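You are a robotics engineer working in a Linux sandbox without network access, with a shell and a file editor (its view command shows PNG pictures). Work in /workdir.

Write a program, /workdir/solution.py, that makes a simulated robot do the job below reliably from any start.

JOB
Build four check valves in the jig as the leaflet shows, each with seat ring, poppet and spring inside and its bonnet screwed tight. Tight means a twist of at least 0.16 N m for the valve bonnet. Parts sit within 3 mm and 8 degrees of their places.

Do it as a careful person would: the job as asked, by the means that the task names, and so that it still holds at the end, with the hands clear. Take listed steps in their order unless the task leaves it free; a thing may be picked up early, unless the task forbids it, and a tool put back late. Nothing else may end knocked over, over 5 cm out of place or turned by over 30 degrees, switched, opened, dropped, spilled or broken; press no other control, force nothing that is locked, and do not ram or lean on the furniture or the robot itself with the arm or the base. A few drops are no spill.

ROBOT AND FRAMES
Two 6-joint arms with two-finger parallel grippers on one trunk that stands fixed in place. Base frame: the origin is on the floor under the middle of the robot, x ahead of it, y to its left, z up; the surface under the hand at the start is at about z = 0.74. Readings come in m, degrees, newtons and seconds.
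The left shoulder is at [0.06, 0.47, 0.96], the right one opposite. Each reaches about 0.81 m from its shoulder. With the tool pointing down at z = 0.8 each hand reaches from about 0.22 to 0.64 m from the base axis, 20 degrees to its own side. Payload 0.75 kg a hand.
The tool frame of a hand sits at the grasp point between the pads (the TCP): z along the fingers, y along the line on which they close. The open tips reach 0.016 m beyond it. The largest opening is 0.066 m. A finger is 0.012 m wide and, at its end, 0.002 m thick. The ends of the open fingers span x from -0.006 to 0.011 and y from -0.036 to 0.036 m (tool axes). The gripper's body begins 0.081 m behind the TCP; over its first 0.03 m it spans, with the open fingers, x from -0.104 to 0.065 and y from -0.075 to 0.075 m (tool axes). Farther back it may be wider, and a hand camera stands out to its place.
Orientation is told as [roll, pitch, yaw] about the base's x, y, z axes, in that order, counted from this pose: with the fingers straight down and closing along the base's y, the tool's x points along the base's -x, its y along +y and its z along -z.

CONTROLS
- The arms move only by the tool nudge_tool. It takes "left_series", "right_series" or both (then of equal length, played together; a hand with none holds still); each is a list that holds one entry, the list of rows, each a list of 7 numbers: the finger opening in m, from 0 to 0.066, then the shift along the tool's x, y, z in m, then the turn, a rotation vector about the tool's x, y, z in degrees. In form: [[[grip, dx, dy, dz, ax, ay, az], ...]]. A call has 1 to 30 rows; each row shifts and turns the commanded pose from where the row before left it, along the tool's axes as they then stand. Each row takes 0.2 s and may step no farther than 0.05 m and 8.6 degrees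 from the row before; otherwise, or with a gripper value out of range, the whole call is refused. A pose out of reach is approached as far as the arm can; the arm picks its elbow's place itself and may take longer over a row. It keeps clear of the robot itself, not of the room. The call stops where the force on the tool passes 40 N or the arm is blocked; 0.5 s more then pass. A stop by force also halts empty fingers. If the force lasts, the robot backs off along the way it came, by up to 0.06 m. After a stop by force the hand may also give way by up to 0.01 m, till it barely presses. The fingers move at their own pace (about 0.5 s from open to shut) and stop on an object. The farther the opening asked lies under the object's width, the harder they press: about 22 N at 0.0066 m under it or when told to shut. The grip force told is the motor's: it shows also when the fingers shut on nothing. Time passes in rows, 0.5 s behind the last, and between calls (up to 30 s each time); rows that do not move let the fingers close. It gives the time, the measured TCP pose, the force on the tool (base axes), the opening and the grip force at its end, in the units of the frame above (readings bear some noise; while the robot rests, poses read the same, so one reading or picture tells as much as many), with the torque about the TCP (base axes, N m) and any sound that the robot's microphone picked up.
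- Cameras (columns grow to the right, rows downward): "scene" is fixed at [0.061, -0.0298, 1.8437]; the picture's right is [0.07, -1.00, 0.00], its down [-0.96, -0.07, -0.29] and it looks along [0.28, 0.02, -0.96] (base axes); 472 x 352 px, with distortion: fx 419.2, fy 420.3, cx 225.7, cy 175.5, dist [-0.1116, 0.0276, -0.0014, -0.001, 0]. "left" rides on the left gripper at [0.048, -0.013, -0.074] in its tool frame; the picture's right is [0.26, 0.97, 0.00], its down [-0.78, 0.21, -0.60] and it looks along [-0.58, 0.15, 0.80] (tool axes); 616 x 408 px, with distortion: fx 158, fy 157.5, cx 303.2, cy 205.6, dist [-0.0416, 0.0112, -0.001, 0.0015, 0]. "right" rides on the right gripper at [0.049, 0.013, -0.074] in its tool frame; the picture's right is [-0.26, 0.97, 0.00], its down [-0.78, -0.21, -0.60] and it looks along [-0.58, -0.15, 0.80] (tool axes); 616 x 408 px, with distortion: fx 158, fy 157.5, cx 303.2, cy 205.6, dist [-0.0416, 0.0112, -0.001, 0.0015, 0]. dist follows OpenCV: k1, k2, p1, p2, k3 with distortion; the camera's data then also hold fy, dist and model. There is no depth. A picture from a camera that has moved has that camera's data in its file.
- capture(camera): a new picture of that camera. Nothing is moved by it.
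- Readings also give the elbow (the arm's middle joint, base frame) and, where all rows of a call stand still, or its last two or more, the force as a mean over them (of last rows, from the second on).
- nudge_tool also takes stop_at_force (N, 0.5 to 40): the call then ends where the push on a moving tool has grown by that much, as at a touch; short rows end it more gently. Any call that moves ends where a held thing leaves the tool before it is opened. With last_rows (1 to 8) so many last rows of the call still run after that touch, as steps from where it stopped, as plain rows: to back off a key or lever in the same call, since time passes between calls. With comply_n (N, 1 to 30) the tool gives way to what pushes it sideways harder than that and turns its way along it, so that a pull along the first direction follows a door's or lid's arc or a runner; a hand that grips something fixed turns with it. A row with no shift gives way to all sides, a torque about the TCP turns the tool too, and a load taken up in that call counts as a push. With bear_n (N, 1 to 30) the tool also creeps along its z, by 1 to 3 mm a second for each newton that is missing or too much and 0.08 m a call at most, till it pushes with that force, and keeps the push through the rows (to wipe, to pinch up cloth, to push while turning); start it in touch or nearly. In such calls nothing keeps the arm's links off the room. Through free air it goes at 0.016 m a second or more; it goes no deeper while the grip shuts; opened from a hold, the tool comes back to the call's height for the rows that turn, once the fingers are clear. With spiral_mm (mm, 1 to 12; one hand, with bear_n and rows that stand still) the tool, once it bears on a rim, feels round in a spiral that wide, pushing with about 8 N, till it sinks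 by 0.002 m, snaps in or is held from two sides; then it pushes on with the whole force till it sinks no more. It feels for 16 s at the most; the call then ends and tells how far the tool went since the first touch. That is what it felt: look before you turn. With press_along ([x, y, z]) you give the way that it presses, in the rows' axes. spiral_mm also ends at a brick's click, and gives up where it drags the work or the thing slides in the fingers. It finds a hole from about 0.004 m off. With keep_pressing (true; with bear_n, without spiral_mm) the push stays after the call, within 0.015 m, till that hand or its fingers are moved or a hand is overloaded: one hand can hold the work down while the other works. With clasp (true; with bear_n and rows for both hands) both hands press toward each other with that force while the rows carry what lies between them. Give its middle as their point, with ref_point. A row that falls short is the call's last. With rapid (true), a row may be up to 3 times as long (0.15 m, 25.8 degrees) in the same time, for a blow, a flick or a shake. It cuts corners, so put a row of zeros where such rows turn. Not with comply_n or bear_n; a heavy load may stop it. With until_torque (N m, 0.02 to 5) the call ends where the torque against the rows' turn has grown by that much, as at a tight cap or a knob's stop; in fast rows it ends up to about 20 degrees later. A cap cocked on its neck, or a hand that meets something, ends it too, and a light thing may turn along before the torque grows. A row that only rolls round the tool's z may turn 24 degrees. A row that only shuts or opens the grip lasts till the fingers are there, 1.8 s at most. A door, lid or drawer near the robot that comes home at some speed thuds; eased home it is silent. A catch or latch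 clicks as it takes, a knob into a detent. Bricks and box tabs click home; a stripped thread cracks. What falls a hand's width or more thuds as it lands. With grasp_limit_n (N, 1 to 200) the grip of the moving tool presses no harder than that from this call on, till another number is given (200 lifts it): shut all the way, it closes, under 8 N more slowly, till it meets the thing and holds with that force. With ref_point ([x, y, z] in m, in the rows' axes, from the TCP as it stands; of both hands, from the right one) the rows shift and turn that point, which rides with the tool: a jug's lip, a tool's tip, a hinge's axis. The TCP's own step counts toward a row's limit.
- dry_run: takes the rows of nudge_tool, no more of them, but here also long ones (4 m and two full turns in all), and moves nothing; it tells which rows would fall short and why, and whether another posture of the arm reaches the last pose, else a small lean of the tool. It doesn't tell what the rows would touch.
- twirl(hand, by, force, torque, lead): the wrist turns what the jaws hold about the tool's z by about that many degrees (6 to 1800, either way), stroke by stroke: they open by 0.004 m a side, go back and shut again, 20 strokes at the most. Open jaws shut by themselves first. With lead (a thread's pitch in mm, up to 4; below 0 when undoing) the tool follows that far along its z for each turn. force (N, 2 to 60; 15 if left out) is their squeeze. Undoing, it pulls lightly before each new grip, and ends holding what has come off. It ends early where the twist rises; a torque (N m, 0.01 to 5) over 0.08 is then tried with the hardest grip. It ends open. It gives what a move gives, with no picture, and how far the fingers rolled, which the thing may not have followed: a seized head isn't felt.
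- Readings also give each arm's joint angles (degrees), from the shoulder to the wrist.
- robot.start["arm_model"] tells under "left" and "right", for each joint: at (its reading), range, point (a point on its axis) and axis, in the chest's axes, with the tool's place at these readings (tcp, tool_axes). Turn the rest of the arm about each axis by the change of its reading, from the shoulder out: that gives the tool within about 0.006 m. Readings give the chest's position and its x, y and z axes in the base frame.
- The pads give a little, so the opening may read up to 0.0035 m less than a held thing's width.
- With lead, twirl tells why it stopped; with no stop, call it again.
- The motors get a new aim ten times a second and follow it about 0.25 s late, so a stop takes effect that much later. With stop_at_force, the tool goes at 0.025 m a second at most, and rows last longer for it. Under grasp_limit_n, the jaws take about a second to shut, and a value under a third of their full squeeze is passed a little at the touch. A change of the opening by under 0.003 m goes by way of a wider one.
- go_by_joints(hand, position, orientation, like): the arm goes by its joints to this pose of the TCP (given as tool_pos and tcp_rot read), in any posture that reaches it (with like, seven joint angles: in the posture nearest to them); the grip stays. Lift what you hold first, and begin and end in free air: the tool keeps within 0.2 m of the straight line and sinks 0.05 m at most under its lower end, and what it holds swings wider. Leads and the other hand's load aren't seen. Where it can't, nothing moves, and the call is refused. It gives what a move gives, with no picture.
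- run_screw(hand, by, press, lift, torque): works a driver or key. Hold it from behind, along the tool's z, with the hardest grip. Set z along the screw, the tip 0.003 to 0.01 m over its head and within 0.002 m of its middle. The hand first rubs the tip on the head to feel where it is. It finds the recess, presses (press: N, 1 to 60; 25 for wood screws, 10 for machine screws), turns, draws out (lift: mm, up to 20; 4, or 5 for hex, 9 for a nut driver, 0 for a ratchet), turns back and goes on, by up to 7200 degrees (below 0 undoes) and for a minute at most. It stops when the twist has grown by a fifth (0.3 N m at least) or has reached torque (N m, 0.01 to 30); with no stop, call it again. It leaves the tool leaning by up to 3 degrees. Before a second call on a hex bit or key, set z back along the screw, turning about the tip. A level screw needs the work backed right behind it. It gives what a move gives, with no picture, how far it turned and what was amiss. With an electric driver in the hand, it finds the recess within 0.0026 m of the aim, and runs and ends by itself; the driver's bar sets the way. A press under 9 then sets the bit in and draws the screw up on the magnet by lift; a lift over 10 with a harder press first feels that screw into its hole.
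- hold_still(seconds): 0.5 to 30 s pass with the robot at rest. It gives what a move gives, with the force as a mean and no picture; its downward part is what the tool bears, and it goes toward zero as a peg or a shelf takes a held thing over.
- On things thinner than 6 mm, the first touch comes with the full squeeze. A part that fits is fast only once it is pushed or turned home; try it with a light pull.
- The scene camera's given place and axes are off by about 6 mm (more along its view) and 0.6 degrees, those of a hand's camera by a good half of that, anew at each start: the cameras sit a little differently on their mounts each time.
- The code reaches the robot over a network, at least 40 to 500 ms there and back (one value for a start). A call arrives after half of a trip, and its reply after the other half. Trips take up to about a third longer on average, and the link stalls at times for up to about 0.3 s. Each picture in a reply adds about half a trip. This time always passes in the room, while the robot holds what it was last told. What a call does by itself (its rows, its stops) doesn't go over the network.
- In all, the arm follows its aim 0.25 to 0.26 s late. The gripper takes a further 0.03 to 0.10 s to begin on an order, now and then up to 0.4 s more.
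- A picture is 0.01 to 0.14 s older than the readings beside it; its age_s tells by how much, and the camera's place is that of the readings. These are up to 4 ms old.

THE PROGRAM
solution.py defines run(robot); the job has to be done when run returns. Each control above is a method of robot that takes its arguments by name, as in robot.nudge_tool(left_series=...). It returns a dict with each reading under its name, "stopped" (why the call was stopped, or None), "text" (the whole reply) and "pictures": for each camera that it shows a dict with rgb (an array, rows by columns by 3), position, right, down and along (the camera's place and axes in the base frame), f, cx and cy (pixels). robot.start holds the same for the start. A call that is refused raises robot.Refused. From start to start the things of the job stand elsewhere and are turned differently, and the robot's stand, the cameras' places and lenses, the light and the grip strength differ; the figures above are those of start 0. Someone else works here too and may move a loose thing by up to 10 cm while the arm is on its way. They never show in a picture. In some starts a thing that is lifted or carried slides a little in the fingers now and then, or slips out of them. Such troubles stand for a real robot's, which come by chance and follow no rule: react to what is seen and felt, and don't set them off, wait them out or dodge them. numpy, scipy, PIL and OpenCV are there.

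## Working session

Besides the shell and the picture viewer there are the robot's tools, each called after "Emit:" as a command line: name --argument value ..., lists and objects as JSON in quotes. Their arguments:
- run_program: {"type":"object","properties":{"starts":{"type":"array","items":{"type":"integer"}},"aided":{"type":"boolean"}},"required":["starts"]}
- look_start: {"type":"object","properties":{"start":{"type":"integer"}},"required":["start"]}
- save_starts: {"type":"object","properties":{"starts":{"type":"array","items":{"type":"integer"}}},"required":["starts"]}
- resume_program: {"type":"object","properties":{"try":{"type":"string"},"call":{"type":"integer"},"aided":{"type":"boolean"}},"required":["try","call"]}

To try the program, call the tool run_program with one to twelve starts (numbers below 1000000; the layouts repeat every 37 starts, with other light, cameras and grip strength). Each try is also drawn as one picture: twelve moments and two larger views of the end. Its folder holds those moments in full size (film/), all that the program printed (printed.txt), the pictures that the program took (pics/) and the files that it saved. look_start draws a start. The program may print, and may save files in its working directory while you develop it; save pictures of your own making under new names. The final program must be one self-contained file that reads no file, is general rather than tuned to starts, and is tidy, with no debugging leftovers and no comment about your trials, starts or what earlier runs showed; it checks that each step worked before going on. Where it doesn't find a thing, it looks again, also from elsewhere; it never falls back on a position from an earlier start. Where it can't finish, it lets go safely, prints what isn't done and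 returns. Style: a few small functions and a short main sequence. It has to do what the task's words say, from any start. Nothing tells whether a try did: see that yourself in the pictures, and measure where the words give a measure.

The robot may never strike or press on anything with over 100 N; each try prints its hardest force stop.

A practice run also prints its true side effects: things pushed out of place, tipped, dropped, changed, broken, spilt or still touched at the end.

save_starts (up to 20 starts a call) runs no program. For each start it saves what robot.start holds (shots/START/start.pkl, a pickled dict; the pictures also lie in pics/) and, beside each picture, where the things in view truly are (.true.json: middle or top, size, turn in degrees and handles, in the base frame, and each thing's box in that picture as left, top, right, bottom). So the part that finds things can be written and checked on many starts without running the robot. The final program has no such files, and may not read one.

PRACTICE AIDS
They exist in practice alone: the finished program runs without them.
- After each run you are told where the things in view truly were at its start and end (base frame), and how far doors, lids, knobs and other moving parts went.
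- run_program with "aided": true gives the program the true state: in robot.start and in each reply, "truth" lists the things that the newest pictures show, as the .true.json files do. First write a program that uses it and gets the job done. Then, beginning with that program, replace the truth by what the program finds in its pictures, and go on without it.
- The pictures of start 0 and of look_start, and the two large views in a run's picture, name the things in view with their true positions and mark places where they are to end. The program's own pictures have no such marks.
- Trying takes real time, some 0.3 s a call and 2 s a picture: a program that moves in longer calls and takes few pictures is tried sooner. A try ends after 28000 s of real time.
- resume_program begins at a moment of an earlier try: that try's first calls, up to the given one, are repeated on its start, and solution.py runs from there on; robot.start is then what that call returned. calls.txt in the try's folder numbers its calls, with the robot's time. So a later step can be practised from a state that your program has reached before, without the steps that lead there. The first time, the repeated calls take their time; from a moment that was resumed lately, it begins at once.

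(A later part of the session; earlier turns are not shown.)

```bash
cd /workdir && cat src/e_*.py src/f_*.py
```

```text
# ---------------------------------------------------------------- the parts, and finding them

def prism(radius, low, high, sides=24):
    """The corners of an upright prism given in mm; radius is the distance of its sides."""
    angle = (np.arange(2 * sides) + 0.5) * 2 * np.pi / sides
    radius = radius / np.cos(np.pi / sides)
    return np.c_[radius * np.cos(angle), radius * np.sin(angle), np.repeat([low, high], sides)] * MM


class Kind:
    """A kind of part. Its patches tell how it shows in its material's map from above and from below. Measures are in mm:

    grip is how high and how wide it is gripped; heights are those of its foot over the nest's floor
    where it begins to go in, where it is let go, and where it then rests. Fallen, it is tilted by sprawl degrees."""

    def __init__(self, name, material, grip, heights, sprawl, shape, patches):
        self.name, self.material, self.sprawl, self.shape, self.patches = name, material, sprawl, shape, patches
        self.grip_height, self.grip_width, self.entry, self.release, self.seat = np.r_[grip, heights] * MM
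        self.six_sided, self.opening = material == "brass", self.grip_width + 12.5 * MM
        self.radius, self.height = norm(shape.points[:, :2], axis=1).max(), shape.points[:, 2].max()


BODY = Kind("body", "brass", (21, 29), (10.4, 0, 0), 94,
            Shape((6, [(16, 0), (16, 14), (0, 14), (0, 0)]),
                  (48, [(15, 14), (15, 26), (14.1, 27), (14.1, 38), (13.3, 40), (11.5, 40), (11.5, 14)])),
            [(prism(16, 0, 14, 6), 1, 1), (prism(14.3, 14, 40), 1, 1), (prism(11.5, 40, 40), 1.6, None)])
RING = Kind("seat ring", "white", (5.7, 19.2), (40, 36.5, 14), 90,
            Shape((48, [(10.38, 0), (10.38, 6.7), (9.9, 7.2), (6.05, 7.2), (6.05, 0)])),
            [(prism(10.5, 0, 7), 0.2, 1), (prism(10.5, 7, 7), 1, None), (prism(6.1, 7, 7), -0.3, None)])
POPPET = Kind("poppet", "steel", (16, 8.6), (40, 31, 22), 106,
              Shape((48, [(9.4, 0), (10.15, 0.8), (10.15, 5.5), (4.67, 5.5), (4.67, 24), (3.55, 26.4), (0, 26.4), (0, 0)])),
              [(prism(10, 1.5, 5.4), 1, 1), (prism(4.6, 5, 26), 1, 1), (prism(9.8, 0, 1.5), None, 0)])
SPRING = Kind("spring", "dark", (14, 14.4), (48, 35, 28), 90,
              Shape((48, [(7.6, 0), (7.6, 19.6), (5.5, 19.6), (5.5, 0)])),
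              [(prism(7.75, 0, 20), 1, 1)])
BONNET = Kind("bonnet", "brass", (13, 33.8), (40, 32.5, 33), 90,
              Shape((6, [(17, 0), (17, 22), (0, 22), (0, 0)]),
                    (48, [(15.2, 22), (15.2, 23.5), (13.4, 25.6), (7.3, 25.6), (7.3, 44), (6.9, 46), (4.1, 46), (4.1, 22)])),
              [(prism(17, 0, 22, 6), 1, 1), (prism(7.3, 22, 46), 1, 1), (prism(4.1, 46, 46), 0.3, None)])
KINDS = BODY, RING, POPPET, SPRING, BONNET


class Part:
    """A part and its pose: in the world, or in the tool's frame while it is a hand's load of a certain width."""

    def __init__(self, kind, pose, likeness=1, width=0):
        self.kind, self.pose, self.likeness, self.width = kind, pose, likeness, width

    @property
    def points(self):
        return at(self.pose, self.kind.shape.points)

    @property
    def middle(self):
        return at(self.pose, self.kind.height / 2 * UP)

    @property
    def top(self):
        return np.r_[self.middle[:2], self.points[:, 2].max()]

    @property
    def stands(self):
        return self.pose[2, 2] > 0.8

    @property
    def azimuth(self):
        """Where the top of a lying part points, in degrees."""
        return np.degrees(np.arctan2(self.pose[1, 2], self.pose[0, 2]))

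    def askew(self, heading):
        """By how many degrees fingers with this heading miss the faces that they are to press on."""
        if self.stands:
            return sixth(heading - yaw_of(self.pose) + 30) * (self.kind is BONNET)
        return (heading - self.azimuth + 45) % 90 - 45

    def hold(self, heading=0):
        """Where the fingertips go and how wide they open to grip it; a lying part is gripped across or by its ends."""
        kind = self.kind
        if self.stands:
            return at(self.pose, kind.grip_height * UP), kind.opening
        if abs(np.cos(np.radians(heading - self.azimuth))) > 0.7:
            return at(self.pose, kind.grip_height * UP) - 4 * MM * UP, 2 * kind.radius + 10 * MM
        return self.middle - 4 * MM * UP, kind.height + 10 * MM


def resting(kind, spot, yaw, tilt=0):
    """The pose of a part that stands or lies on the table with its middle over a spot."""
    pose = frame(turn=np.radians(yaw) * UP) @ frame(turn=[0, np.radians(tilt), 0]) @ frame(-kind.height / 2 * UP)
    return frame([spot[0], spot[1], TABLE + 2 * MM - at(pose, kind.shape.points)[:, 2].min()]) @ pose


def materials(view):
    """How much each pixel looks like each material, judged against the green of the table."""
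    r, g, b = np.moveaxis(view.rgb + 1, 2, 0)
    table = (g > 1.12 * r) & (g > 0.95 * b) & (b > 0.9 * r) & (g > 50) & (view.hidden == 0)
    green = np.median(view.rgb[table], 0) if table.sum() > 500 else np.float32([115, 150, 150])
    r, g, b = np.moveaxis((view.rgb + 1) / green, 2, 0)

    def ramp(value, low, high):
        return np.clip((value - low) / (high - low), 0, 1)
    brass, warm = ramp((r - b) / (r + b), 0.17, 0.35), (r - g) / (r + g)
    return {"brass": brass * (1 + 0.6 * ramp(warm, 0.24, 0.32)), "white": r * (1 - brass),
            "steel": ramp(warm, 0.01, 0.1) * ramp(g, 0.45, 0.65) * (1 - brass),
            "dark": ramp(np.maximum(r * 0.8, b), 0.85, 0.45), "mat": ramp(np.minimum(r, g) - 1.5 * np.abs(b - g), 0.1, 0.6)}


def table_grid(low, high, height):
    x, y = np.meshgrid(*(np.arange(a, b, 2 * MM) for a, b in zip(low, high)))
    return np.dstack([x, y, np.full_like(x, height)])


def peaks(likeness, least):
    return (likeness == cv2.dilate(likeness, np.ones((13, 13)))) & (likeness > least)


def match(view, image, kind, pose, reach):
    """Slide a part's look by up to reach pixels over its material's map. Gives the best likeness and pose."""
    side = 1 if at(inv(pose), view.pose[:3, 3])[2] > kind.height else 2
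    patches = [(view.pixel(at(pose, patch[0])), patch[side]) for patch in kind.patches if patch[side] is not None]
    corners = np.vstack([outline for outline, _ in patches])
    margin = 2 + 0.12 * np.ptp(corners, axis=0).min()
    low, high = np.int32(corners.min(0) - margin), np.int32(corners.max(0) + margin + 2)
    if np.mean(view.shows(corners)) < 0.9:
        return 0, pose
    look = np.zeros((high - low)[::-1] * 3, np.float32)
    for outline, value in patches:
        cv2.fillConvexPoly(look, cv2.convexHull(np.int32(((outline - low) * 3 + 1) * 16)), value, shift=4)
    look = cv2.GaussianBlur(look, (0, 0), 2)[1::3, 1::3]
    window = cv2.getRectSubPix(image, (high - low + 2 * reach).tolist(), ((low + high - 1) / 2).tolist())
    _, likeness, _, place = cv2.minMaxLoc(cv2.matchTemplate(window, look, cv2.TM_CCOEFF_NORMED))
    middle = at(pose, kind.height / 2 * UP)
    slope = (view.pixel(middle + np.eye(3)[:2] * MM) - view.pixel(middle)) / MM
    return likeness, frame(np.r_[np.linalg.solve(slope.T, np.subtract(place, reach)), 0]) @ pose


def best_match(view, image, kind, spot, tilt):
    """The part, standing or lying with this tilt, that best explains what is seen near a spot."""
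    reach = int(kind.height / 3 * view.focal[0] / norm(spot - view.pose[:3, 3])) + 2
    coarse, fine = (range(0, 360, 30), range(-15, 16, 5)) if tilt else ([0], range(0, 60 if kind.six_sided else 1, 10))
    _, pose, yaw = max((match(view, image, kind, resting(kind, spot, yaw, tilt), reach) + (yaw,) for yaw in coarse), key=first)
    spot = at(pose, kind.height / 2 * UP)
    likeness, pose = max((match(view, image, kind, resting(kind, spot, yaw + more, tilt), 2) for more in fine), key=first)
    return Part(kind, pose, likeness + 0.17 * (kind is RING and not tilt) - 0.03 * bool(tilt))


def detect(view, fallen=()):
    """The parts that a view shows, likeliest first: standing ones, and lying ones of the kinds that may have fallen."""
    eye, maps, found = view.pose[:3, 3], materials(view), []
    far = 1.4 * (eye[2] - TABLE)
    for kind in KINDS:
        grid = table_grid(np.maximum(eye[:2] - far, (0.2, -0.62)), np.minimum(eye[:2] + far, (0.83, 0.58)),
                          TABLE + kind.height / 2)
        radius, pixels = np.hypot(*np.mgrid[-17:18, -17:18]) * 2 * MM - kind.radius, view.pixel(grid)
        inner, outer = radius < 0, np.abs(radius - 8 * MM) < 5 * MM
        contrast = cv2.filter2D(sample(maps["steel" if kind is RING else kind.material], pixels), -1,
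                                inner / inner.sum() - outer / outer.sum())
        spots = peaks(contrast, 0.25 if kind in fallen else 0.4) & view.shows(pixels) & (norm(grid[..., :2] - eye[:2], axis=2) < far)
        for spot, strength in zip(grid[spots], contrast[spots]):
            for tilt in (0, kind.sprawl) if kind in fallen else (0,):
                found.append(best_match(view, maps[kind.material], kind, spot, tilt))
                found[-1].likeness += min(0, strength - (0.35 if tilt else 0.6))
    return apart([part for part in found if part.likeness > (0.7 if part.stands else 0.77)])


def first(row):
    return row[0]


def apart(found):
    """Of parts found at one place, keep the likeliest."""
    kept = []
    for part in sorted(found, key=lambda part: -part.likeness):
        if all(apart_by(part.middle, other.middle) > 24 * MM for other in kept):
            kept.append(part)
    return kept


def track(view, kind, pose, spread, covers=(), reaches=(3, 2, 1.5)):
    """Refine a part's pose by those of its edges that the covers (shape, pose) leave in sight.

    spread is its doubt in its own axes (mm, degrees). Gives the pose and the share of edges found."""
    middle = frame(kind.grip_height * UP)

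    def placed(x):
        return pose @ middle @ frame(x[:3], x[3:]) @ inv(middle)

    def edges_at(seen):
        edges, outline = kind.shape.seen_from(inv(seen)[:3, 3])
        edges = edges[view.shows(view.pixel(edges[:, :3], seen)) & (outline | (kind is not SPRING))]
        for shape, place in covers:
            points = at(inv(place) @ view.pose @ seen, edges[:, :3])
            edges = edges[~shape.blocks(points, at(inv(place), view.pose[:3, 3]) - points)]
        return edges
    x, _, share = follow(view, view.rgb, edges_at, lambda x: inv(view.pose) @ placed(x),
                         0.3 * np.r_[np.multiply(spread[:3], MM), np.radians(spread[3:])] + 1e-6, reaches, 14)
    return placed(x), share


def best_shifted(view, kind, pose, shifts):
    """Of a pose shifted in these ways, the one whose edges fall on the strongest steps of colour."""
    seen = inv(view.pose) @ pose
    edges, outline = kind.shape.seen_from(inv(seen)[:3, 3])
    edges = edges[outline | (kind is not SPRING)]
    across, pixels = view.normals(edges, seen)[1], view.pixel(at(pose, edges[:, :3]) + shifts[:, None])
    steps = norm(sample(view.rgb, pixels + 0.7 * across) - sample(view.rgb, pixels - 0.7 * across), axis=2)
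    score = np.sum(np.minimum(steps / 50, 1) * view.shows(pixels), 1) / (view.shows(pixels).sum(1) + 5)
    return frame(shifts[np.argmax(score - 12 * norm(shifts, axis=1))]) @ pose


def locate(view, kind, guesses, spread, covers=()):
    """Track a part from several guesses. Gives the fit that finds most of its edges, near the first guess if as good."""
    fits = [track(view, kind, guess, spread, covers) for guess in guesses]
    return max(fits, key=lambda fit: fit[1] - 15 * norm(fit[0][:3, 3] - guesses[0][:3, 3]))


def turned(kind, pose):
    """A pose, and for a six-sided part the other ways that it may be turned."""
    return [pose @ frame(turn=yaw * UP) for yaw in np.radians(range(0, 60 if kind.six_sided else 1, 12))]


# ---------------------------------------------------------------- the bench, and ways across it

# Keep-out blocks round the jig (ahead, left; mm): two corners, top, rounding.
FIXTURES = MM * np.array(
    [(-50, -134, 50, 134, 12, 0), (0, -96, 0, 96, 22.5, 29), (-130, -900, 70, -443, 66, 0), (-160, 610, 90, 900, 60, 0),
     (-165, 430, -122, 590, 16, 5)]
    + [(115 + 0.577 * z, y0, 320, y1, z + 10, 0) for z in range(0, 270, 15) for y0, y1 in ((-212, 212), (-950, -528), (555, 980))])
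TRAY_PLACES = [box_points((-90, -10), (y - 40, y + 40), (0, 0), 2) for y in (-256.5, 256.5)]
TRAY_TURNS = [frame(turn=yaw * UP) for yaw in np.radians(np.arange(-7.5, 8, 1.5))]
TRAY_EDGES = np.vstack([line(*ends, count) for s in (-1, 1) for z in (0, 9) for *ends, count in (
    ((-120, 91 * s, z), (120, 91 * s, z), (0, s, 0), 16), ((136 * s, -75, z), (136 * s, 75, z), (s, 0, 0), 10))])
TRAY_WALLS = np.array([line(a, b, UP, 6)[:, :3] for s in (-1, 1)
                       for a, b in (((-135, 90 * s, 0), (135, 90 * s, 0)), ((135 * s, -90, 0), (135 * s, 90, 0)))])
FINGER_POINTS = np.vstack([np.linspace(FINGER_BLOCKS[0, :4], FINGER_BLOCKS[0, 4:], 8).reshape(-1, 3), FINGER_BLOCKS[1]])
GRIPPER_POINTS = np.vstack([box_points((-25, 25), (-75, 75), (-81, -115), 25), box_points((-108, -60), (-21, 21), (-90, -140), 30),
                            box_points((45, 72), (-23, 23), (-70, -95), 12), box_points((-35, 35), (-35, 35), (-130, -200), 40)])
LEANS, HEADINGS = range(10, 51, 5), np.arange(-140, 141, 5)


def rest_pose(hand):
    return tips_at([0.33, 0.36 * hand.sign, 0.97], 0, -20 * hand.sign)


class Bench:
    """What is known to stand where: the jig, the loose parts, and the parts in each nest."""

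    def __init__(self, hands, jig):
        self.hands, self.jig, self.loose, self.valves = hands, jig, [], [[] for _ in NESTS]
        self.station = jig @ frame([0, 0, TABLE - PLATE], -np.pi / 2 * UP)
        self.nests = [jig @ frame(nest) for nest in NESTS]
        self.tight, self.failures, self.phantoms = set(), [], []
        self.tray_votes = np.array([[-norm(places - places.mean(0), axis=1) - abs(turn[1, 0]) for turn in TRAY_TURNS]
                                    for places in TRAY_PLACES])

    @property
    def parts(self):
        return self.loose + sum(self.valves, [])

    @property
    def walls(self):
        rows = []
        for places, votes in zip(TRAY_PLACES, self.tray_votes):
            turn, place = np.unravel_index(votes.argmax(), votes.shape)
            for wall in at(TRAY_TURNS[turn], TRAY_WALLS) + places[place]:
                rows += [(*np.minimum(a, b)[:2], *np.maximum(a, b)[:2], 12 * MM, 3 * MM) for a, b in zip(wall, wall[1:])]
        return np.array(rows)

    def blocks(self, but=()):
        rows = []
        for part in self.parts:
            if part not in but:
                ends = at(inv(self.station) @ part.pose, [0 * UP, part.kind.height * UP])[:, :2]
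                rows.append((*ends.min(0), *ends.max(0), part.top[2] - TABLE, part.kind.radius))
        return np.vstack([FIXTURES, self.walls, *rows])

    def gaps(self, points, blocks):
        """How far each point lies beside each block, and how far over it."""
        p = at(inv(self.station), points)[:, None]
        beside = norm(np.maximum(np.maximum(blocks[:, :2] - p[..., :2], p[..., :2] - blocks[:, 2:4]), 0), axis=2)
        return beside - blocks[:, 5], p[..., 2] - blocks[:, 4]

    def room(self, points, blocks):
        """The least distance between these points and the blocks."""
        return np.hypot(*np.maximum(self.gaps(points, blocks), 0)).min(initial=1)

    def standing(self, kind):
        return [part for part in self.loose if part.kind is kind and part.stands]

    def fallen(self):
        """The kinds of which a part lies, or may lie since it has gone astray in a mishap."""
        return [kind for kind in KINDS if self.failures and self.missing(kind) > 0
                or any(part.kind is kind and not part.stands for part in self.loose)]

    def missing(self, kind):
        """How many parts of a kind are not known to be anywhere."""
        return len(NESTS) - sum(part.kind is kind for part in self.parts)

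    def complete(self):
        return all(self.missing(kind) <= 0 for kind in KINDS)

    def unfinished(self):
        lacks = [[kind.name for kind in KINDS[len(valve):]] + ["tightening"] for valve in self.valves]
        return "; ".join(f"valve {n + 1} from the right lacks {', '.join(lack)}" for n, lack in enumerate(lacks) if n not in self.tight)

    def notice(self, found, least=0.72):
        """Take in the detected parts that are new; doubtful ones only while their kind is short."""
        for part in found:
            if (part.likeness > (least if self.missing(part.kind) > 0 else 0.84 if part.stands else 1)
                    and self.gaps(part.middle[None], FIXTURES)[0].min() > 2 * MM
                    and all(apart_by(other.middle, part.middle) > 20 * MM for other in self.loose)
                    and sum((other.kind, other.stands) == (part.kind, part.stands)
                            and apart_by(other.middle, part.middle) < 10 * MM for other in self.phantoms) < 2):
                self.loose.append(part)

    def notice_trays(self, view):
        """Count, for each place where a tray may stand, how well its outline parts it from the green mat."""
        seen, mat = inv(view.pose) @ self.station, materials(view)["mat"]
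        for places, tray_votes in zip(TRAY_PLACES, self.tray_votes):
            eye = inv(seen)[:3, 3] - places.mean(0)
            facing = ((eye - TRAY_EDGES[:, :3]) * TRAY_EDGES[:, 6:]).sum(1) > 0
            edges = TRAY_EDGES[(facing == (TRAY_EDGES[:, 2] == 0)) & (norm(TRAY_EDGES[:, :3] - eye, axis=1) < 1.8 * eye[2])]
            for turn, votes in zip(TRAY_TURNS, tray_votes) if len(edges) else ():
                outer, inner = (view.pixel(places[:, None] + at(turn, edges[:, :3] + side * edges[:, 6:]), seen)
                                for side in (1.5 * MM, -1.5 * MM))
                votes += np.sum((sample(mat, outer) - sample(mat, inner)) * view.shows(outer) * view.shows(inner), 1)

    def costs(self, hand, point, opening, lean, but=()):
        """For each heading, how awkward it is to have the fingertips at a point and to shut them (infinite if impossible)."""
        costs, blocks = np.full(len(HEADINGS), np.inf), self.blocks(but)
        blocks = blocks[self.gaps(point[None], blocks)[0][0] < 0.22]
        fingers = np.vstack([both_fingers(FINGER_POINTS, opening), both_fingers(FINGER_POINTS[:4], max(0, opening - 10 * MM))])
        ahead = bearing(hand, point)
        for k in np.flatnonzero(np.abs(HEADINGS - ahead) < 93):
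            pose = tips_at(point, lean, HEADINGS[k])
            spare = next((s for s in (1, 0.35) if hand.reaches(pose, s) and hand.reaches(frame(0.065 * UP) @ pose, s)), 0)
            if spare and at(pose, GRIPPER_POINTS)[:, 2].min() > TABLE + 10 * MM:
                room = min(1.5 * self.room(at(pose, fingers), blocks), self.room(at(pose, GRIPPER_POINTS), blocks) - 5 * MM)
                if room > 0.7 * MM:
                    costs[k] = 30 * MM / min(room, 30 * MM) + ((HEADINGS[k] - ahead) / 50) ** 2 + 10 * (1 - spare)
        return costs + max(0, 0.05 - hand.sign * point[1]) * 10

    def clear_way(self, hand, poses):
        """These poses at the heights where the hand and its load pass over everything, and what that way costs.

        It is high enough for a part that stands where none is known; a load is best carried over bare table."""
        points = np.vstack([both_fingers(FINGER_POINTS[::3], max(hand.grip, 0.034)), GRIPPER_POINTS])
        if hand.load:
            points = np.vstack([points, at(hand.load.pose, prism(hand.load.kind.radius / MM, hand.load.kind.height / MM, 0, 6))])
        blocks, heights, cost = np.vstack([self.blocks(), (-2, -2, 2, 2, 46 * MM, 0)]), [], 0
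        for pose in poses:
            beside, over = self.gaps(at(pose, points), blocks)
            heights.append(pose[2, 3] + (14 if hand.load else 32) * MM - over[beside < 10 * MM].min())
            cost += 0.08 * bool(hand.load and beside[-6:, :-1].min() < 8 * MM)
        heights[0], heights[-1] = max(heights[0], poses[0][2, 3]), max(heights[-1], poses[-1][2, 3])
        steps = np.arange(len(poses))
        heights = (heights - 20 * MM * np.maximum(np.abs(steps - steps[:, None]) - 1, 0)).max(1)
        way = [frame((height - pose[2, 3]) * UP) @ pose for height, pose in zip(heights, poses)]
        return cost + np.sum(heights - TABLE) + 100 * sum(not hand.reaches(pose, 0.2) for pose in way), way

    def travel(self, hand, goal):
        """Send the other hand to rest, and go to a pose."""
        for other in self.hands:
            if other is not hand and norm(other.pose[:3, 3] - rest_pose(other)[:3, 3]) > 0.04:
                self.go(other, rest_pose(other))
        self.go(hand, goal)

    def go(self, hand, goal):
        """Go to a pose over everything else, with the fingers turned more upright where the arm needs that."""
        hand.offset = np.eye(4)
        start = hand.pose
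        swing = np.linspace(hand.joints, hand.joints_for(goal), 2 * len(between(start, goal, 0.03, 8)) + 1)
        cost, way = self.clear_way(hand, [hand.model(joints, hand.bend) for joints in swing])
        ways = [(cost + 90, way)]
        aside = unit(np.cross(goal[:3, 3] - start[:3, 3], UP))
        for tilt in np.radians([0, 12, 24]):
            vias = [frame(aside * detour) @ pose @ frame(turn=[0, tilt, 0]) for pose in between(start, goal, 1, 360, 4)[:3]
                    for detour in ((0, -0.04, 0.04, -0.08, 0.08, -0.14, 0.14) if hand.load else (0, -0.12, 0.12))]
            ways += [self.clear_way(hand, [start] + between(start, via, 0.02, 6) + between(via, goal, 0.02, 6))
                     for via in vias if via[0, 3] > min(self.jig[0, 3] - 0.18, start[0, 3] - MM, goal[0, 3] - MM)]
            cost, way = min(ways, key=first)
            if cost < 100:
                break
        stretch = 10 if hand.load else 20
        for k in range(0, len(way), stretch):
            hand.move(*way[k:k + stretch], pace=0.018 if hand.load else 0.03)
        hand.move(goal, rests=1)
```

```bash
cd /workdir && sed -n 1,300p src/g_*.py
```

```text
# ---------------------------------------------------------------- looking round and planning

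def set_up(hands):
    """Calibrate both arms at the jig."""
    for _ in range(3):
        sightings = []
        try:
            for hand in hands:
                hand.bend = np.zeros(9)
                hand.jump(rest_pose(hand))
            for hand in hands:
                jig = calibrate(hand, sightings)
                hand.move(rest_pose(hand), pace=0.04)
            return Bench(hands, jig)
        except Mishap as mishap:
            print("trying again:", mishap)
    raise Stuck("the arms could not be calibrated at the jig")


def survey(bench):
    """Look over the whole bench with both hands and list the loose parts anew; look from elsewhere if some are short."""
    found = []
    for ahead, aside in ((0, 0), (-0.05, 0.09), (0.02, -0.07)):
        fallen = bench.fallen()
        for hand in bench.hands:
            bench.travel(hand, rest_pose(hand))
            hand.grip = 0
            for x, y, lean, heading in ((0.33, 0.36, 8, 0), (0.33, 0.1, 8, -10), (0.48, 0.1, 25, -20), (0.47, 0.36, 15, 0), (0.6, 0.36, 24, 0)):
                hand.move(tips_at([x + ahead, (y + aside) * hand.sign, 0.94], lean, heading * hand.sign), rests=1, pace=0.03)
                view = hand.look()
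                found += detect(view, fallen)
                bench.notice_trays(view)
        bench.loose = []
        bench.notice(apart(found))
        if bench.complete():
            return
    bench.phantoms = []


def looking_at(hand, point):
    """The most upright pose with the fingertips at a point, or as near to it as the arm gets."""
    while True:
        for lean in LEANS[:-1]:
            pose = tips_at(point, lean, bearing(hand, point))
            if hand.reaches(pose):
                return pose
        point = point + 0.02 * unit(rest_pose(hand)[:3, 3] - point)


def search(bench, hand, point):
    """Look from close by for a part that has come to lie near a point, and then everywhere."""
    hand.grip = 0
    for ahead, aside in ((0, 0), (-0.07, 0.05), (-0.04, -0.08), (0.05, 0)):
        spot = np.array([np.clip(point[0] + ahead, 0.28, bench.jig[0, 3] + 0.08), point[1] + aside, TABLE + 0.14])
        if not bench.complete():
            bench.travel(hand, looking_at(hand, spot))
            bench.notice(detect(hand.look(), bench.fallen()))
    if not bench.complete():
        survey(bench)


def free_spot(bench, hand, lean, kind):
    """A roomy place on the table where this hand can put a part, as near as may be to the front of the jig."""
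    spots = table_grid((bench.jig[0, 3] - 0.18, -0.4), (bench.jig[0, 3] + 0.04, 0.4), TABLE)[::8, ::8].reshape(-1, 3)
    room = bench.gaps(spots, bench.blocks())[0].min(1)
    order = np.argsort(0.15 * norm(spots - bench.jig[:3, 3] + [0.12, 0, 0], axis=1) - np.minimum(room, 0.045))
    for spot in spots[order][room[order] > 0.025]:
        if (hand.reaches(tips_at(spot + 0.01 * UP, lean, bearing(hand, spot)), 1.5)
                and bench.costs(hand, spot + kind.grip_height * UP, kind.opening, lean).min() < 8):
            return spot
    return spots[order[0]]


def taking(bench, hand, part, lean, heading=0):
    """For each heading, how awkward it is to grip a part; the fingers can turn it by a little to suit them."""
    askew = part.askew(HEADINGS)
    return bench.costs(hand, *part.hold(heading), lean, [part]) + np.where(np.abs(askew) < 21, (askew / 4) ** 2, np.inf)


def shyness(bench, hand, part):
    """For each heading, a further cost where gripping a part has failed before; a ring is dragged clear in the end."""
    failures = [(its_hand, heading) for its_hand, point, heading in bench.failures if apart_by(point, part.middle) < 15 * MM]
    if part.kind is RING and part.stands and len(failures) > 2:
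        return np.inf
    return sum(1 + 4 * (its_hand is hand) * (np.abs(HEADINGS - heading) < 25) for its_hand, heading in failures)


def cheapest(options):
    cost, *best = min(options, key=first, default=[np.inf])
    return best if np.isfinite(cost) else None


def plan(bench, parts, n=None, leans=LEANS):
    """The least awkward way to bring one of these standing parts to nest n, or else to a free spot.

    Gives hand, part, lean, the heading to take it and the tool's pose to put it; or None."""
    options = []
    for hand, lean in itertools.product(bench.hands, leans):
        put = None
        for part in parts:
            kind, take = part.kind, taking(bench, hand, part, lean) + shyness(bench, hand, part)
            if np.isfinite(take).any() and put is None:
                point = free_spot(bench, hand, lean, kind) if n is None else at(bench.nests[n], kind.seat * UP)
                point = point + (kind.grip_height if n is None else max(kind.grip_height + kind.release, kind.entry) - kind.seat) * UP
                put = bench.costs(hand, point, kind.opening + WIDER, lean, () if n is None else bench.valves[n])
            if put is not None:
                cost = take[:, None] + put + (lean / 20) ** 2 + np.abs(HEADINGS[:, None] - HEADINGS) / 200
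                if kind is BODY and n is not None:
                    cost[np.abs(sixth(HEADINGS[:, None] - yaw_of(part.pose) - HEADINGS + yaw_of(bench.jig))) > 2.5] = np.inf
                i, j = np.unravel_index(cost.argmin(), cost.shape)
                options.append((cost[i, j], hand, part, lean, HEADINGS[i], tips_at(point, lean, HEADINGS[j])))
    return cheapest(options)


def plan_raising(bench, part):
    """Like plan, for a lying part: swing it so near to upright that it rights itself, or else lay it elsewhere in line with the arm."""
    kind, options, puts = part.kind, [], {}
    for hand, lean, quarter in itertools.product(bench.hands, range(-35, 46, 10), range(4)):
        square = part.azimuth + 90 * quarter
        costs = taking(bench, hand, part, lean, square) + shyness(bench, hand, part)
        take, heading = min(zip(np.where(np.cos(np.radians(HEADINGS - square)) > 0.9, costs, np.inf), HEADINGS))
        swings = [((1 - quarter) * 5 * round((kind.sprawl - left) / 5), left / 4) for left in (0, 12, 24) if quarter % 2 == 0]
        for swing, penalty in swings + [(0, 30)]:
            if np.isfinite(take) and -35 <= lean + swing <= 45:
                if (hand, lean + swing) not in puts:
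                    point = free_spot(bench, hand, lean + swing, kind) + kind.grip_height * UP
                    puts[hand, lean + swing] = point, bench.costs(hand, point, kind.opening + WIDER, lean + swing)
                point, put = puts[hand, lean + swing]
                put = put + 20 * (not swing) * np.sin(np.radians(HEADINGS + 90 * quarter - bearing(hand, point))) ** 2
                goal = tips_at(point, lean + swing, HEADINGS[put.argmin()])
                options.append((take + put.min() + penalty, hand, part, lean, heading, goal))
    return cheapest(options)


# ---------------------------------------------------------------- taking a part and setting it down

WIDER = 6 * MM


def sight_loose(view, part, doubt, least=0.4):
    """Refine a loose part's pose, given its doubt in mm."""
    kind, shifts = part.kind, box_points((-doubt, doubt), (-doubt, doubt), (-0.7 * doubt, 0.7 * doubt), doubt)
    guesses = (turned(kind, part.pose) if part.stands else [part.pose]) + [frame(shift) @ part.pose for shift in shifts]
    turns = [0, 0, 15 * kind.six_sided] if part.stands else [10, 2, 3 * kind.six_sided]
    pose, share = locate(view, kind, guesses, [doubt] * 3 + turns)
    if share < least:
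        raise Mishap(f"the {kind.name} is no longer where it was")
    part.pose = pose


def approach(bench, hand, part, lean, heading):
    """Hover over a part, see it and its neighbours anew, and take it off the list of loose parts."""
    bench.travel(hand, tips_at(part.top + 0.04 * UP, lean, heading))
    view, stood = hand.look(), part.stands
    found = detect(view, () if stood else [part.kind])
    bench.notice(found, 0.84)
    bench.loose.remove(part)
    bench.phantoms.append(part)
    seen = next((seen for seen in found if seen.kind is part.kind and apart_by(seen.middle, part.middle) < 20 * MM), None)
    part.pose = (seen or part).pose
    sight_loose(view, part, 3.5, 0.3 if seen and seen.likeness > 0.8 else 0.52 if part.stands else 0.45)
    bench.phantoms.pop()
    if part.stands != stood:
        raise Mishap(f"the {part.kind.name} stands after all")


def close_in(hand, part, lean, heading):
    """Bring the fingertips down by sight to where a part is gripped."""
    hand.move(tips_at(np.r_[part.hold(heading)[0][:2], part.top[2] + 12 * MM], lean, heading), rests=1)
    sight_loose(hand.look(), part, 3)
    if part.top[2] > part.hold(heading)[0][2] + 3 * MM:
        hand.move(tips_at(part.hold(heading)[0] + 9 * MM * UP, lean, heading))
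    hand.centre(TIP, part.hold(heading)[0] + 3.5 * MM * UP, 1.5 * MM)
    sight_loose(hand.look(), part, 1.5)
    point = part.hold(heading)[0]
    hand.centre(TIP, point + 2.5 * MM * UP, 0.9 * MM)
    hand.sink(TIP, point[2] - 0.3 * MM)
    if norm(at(hand.pose, TIP) - point) > 4 * MM:
        raise Mishap(f"the fingers do not get down round the {part.kind.name}")


def pick(bench, hand, part, lean, heading):
    """Grip a part, and see how it sits in the fingers."""
    kind, hand.grip = part.kind, part.hold(heading)[1]
    approach(bench, hand, part, lean, heading)
    costs = taking(bench, hand, part, lean, heading) + ((HEADINGS - heading) / 7) ** 2
    cost, heading = min(zip(np.where(np.abs(HEADINGS - heading) <= 15, costs, np.inf), HEADINGS))
    if np.isinf(cost):
        bench.loose.append(part)
        raise Mishap(f"there is no longer room to grip the {kind.name} from this side")
    close_in(hand, part, lean, heading)
    hand.set_grip(0)
    shallow = at(inv(hand.pose), part.hold(heading)[0]) - TIP
    wider = hand.width - kind.grip_width
    if hand.width < 4 * MM or part.stands and (not -1.8 * MM < wider < (1.8 + 0.28 * abs(part.askew(heading))) * MM
                                               or kind is RING and not -2 * MM < shallow[2] < 1.1 * MM):
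        raise Mishap(f"the {kind.name} was not gripped well")
    hand.load, hand.origin = Part(kind, frame([0, -shallow[1], 0]) @ inv(hand.pose) @ part.pose, width=hand.width), hand.pose
    sight_load(hand, hand.look(), shifts=box_points((-3.5, 3.5), (-1, 1), (0, 0), 0.4))


def slides(kind):
    """The shifts by which a part may have slid down in the fingers."""
    return box_points((0, 0), (0, 0), ((kind.grip_height - kind.height) / MM - 2, 1), 0.4)


def sight_load(hand, view, covers=(), shifts=np.zeros((1, 3))):
    """Refine the load's pose, trying these shifts (out, aside and up); then hide it in the view."""
    kind, tool = hand.load.kind, view.pose @ inv(hand.mount)
    if hand.width < 4 * MM:
        raise Mishap(f"the {kind.name} has slipped out")
    guess = best_shifted(view, kind, tool @ hand.load.pose, at(frame(turn=np.radians(heading_of(tool)) * UP), shifts))
    pose, share = track(view, kind, guess, [0.7, 0.7, 0.7, 2, 2, 3 * kind.six_sided], covers)
    if share < 0.5 and kind.six_sided:
        tipped = [tool @ frame(TIP, [0, tilt, 0]) @ frame(-TIP) @ inv(tool) @ guess for tilt in np.radians([0, -7, 7, -14, 14])]
        pose, share = locate(view, kind, tipped + turned(kind, guess), [1, 1, 1, 4, 4, 12], covers)
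    hand.load.pose = inv(tool) @ pose
    view.hide(at(pose, kind.shape.points))
    return share


def let_go(hand):
    """Ease off, open and rise."""
    kind, hand.load = hand.load.kind, None
    hand.steer([hand.joints], learn=0)
    hand.set_grip(min(OPEN, hand.width + 12.5 * MM + WIDER))
    hand.rise(kind.height - kind.grip_height + 0.03)


def set_down(bench, hand, goal):
    """Put the load on the table with the tool at this pose, or elsewhere if something has come to stand there."""
    kind = hand.load.kind
    bench.travel(hand, frame(0.06 * UP) @ goal)
    view = hand.look()
    sight_load(hand, view, shifts=slides(kind))
    bench.notice(detect(view), 0.84)
    spot = at(goal, hand.load.middle)
    if any(apart_by(part.middle, spot) < part.kind.radius + kind.radius + 4 * MM for part in bench.loose):
        goal = frame((free_spot(bench, hand, lean_of(goal), kind) - spot) * [1, 1, 0]) @ goal
        bench.travel(hand, frame(0.06 * UP) @ goal)
    goal = frame((TABLE - at(goal, hand.load.points)[:, 2].min()) * UP) @ goal
    hand.move(frame(14 * MM * UP) @ goal)
    hand.lower(frame(-5 * MM * UP) @ goal)
    part = Part(kind, hand.pose @ hand.load.pose)
    part.pose = resting(kind, part.pose[:3, 3], yaw_of(part.pose)) if part.stands else resting(kind, part.middle, part.azimuth, kind.sprawl)
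    bench.loose.append(part)
    let_go(hand)


def drag_clear(bench, ring):
    """Draw a ring into the open with the shut fingertips in its hole. False if there is no way to."""
    way = cheapest((cost + abs(lean - 25) / 10, hand, lean, heading) for hand in bench.hands for lean in LEANS
                   for cost, heading in zip(bench.costs(hand, ring.top + 3 * MM * UP, 0, lean, [ring]), HEADINGS))
    if way:
        hand, lean, heading = way
        hand.grip, corner = 0, TIP + [2 * MM, 0, 0]
        approach(bench, hand, ring, lean, heading)
        hand.move(tips_at(ring.top + 14 * MM * UP, lean, heading), rests=1)
        sight_loose(hand.look(), ring, 3)
        hand.centre(corner, ring.top + 4 * MM * UP, MM)
        hand.sink(corner, ring.top[2] - 4 * MM)
        shifts = unit(prism(1, 0, 0)) * 28 * MM
        room = [bench.gaps(ring.middle + np.outer([0.2, 0.5, 0.75, 1], shift), bench.blocks())[0].min(1) for shift in shifts]
        shift = shifts[np.argmax(np.cumprod(np.clip(room, 1e-6, 0.03), 1)[:, -1])]
        hand.move(frame(shift - MM * UP) @ hand.pose, pace=3 * MM)
        hand.rise(0.05)
    return bool(way)


# ---------------------------------------------------------------- putting a part in its valve

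def covers_of(bench, n, count=None):
    return [(NEST, bench.nests[n])] + [(part.kind.shape, part.pose) for part in bench.valves[n][:count]]


def holding_over(hand, place, height, heading):
    """The tool's pose with the load upright at this height over a place; a body keeps its flats in line with it."""
    turn = heading - heading_of(place @ inv(hand.load.pose))
    return place @ frame(height * UP, np.radians(turn - (hand.load.kind is BODY) * sixth(turn)) * UP) @ inv(hand.load.pose)


def look_at_jig(bench, hand):
    """Take a picture, and correct the arm's readings by where it shows the jig."""
    view = hand.look()
    plain = view.hidden.copy()
    for part in bench.parts:
        view.hide(part.points)
    if hand.load:
        view.hide(hand.load.points, inv(hand.mount))
    seen, _, share = track_jig(view, inv(view.pose) @ bench.jig, (5, 3, 2, 1.5))
    if share < 0.45:
        raise Mishap("the jig is not where it was")
    hand.offset = bench.jig @ inv(view.pose @ seen) @ hand.offset
    view.pose, view.hidden = bench.jig @ inv(seen), plain
    return view


def sight_target(bench, hand, n, carried=False):
```

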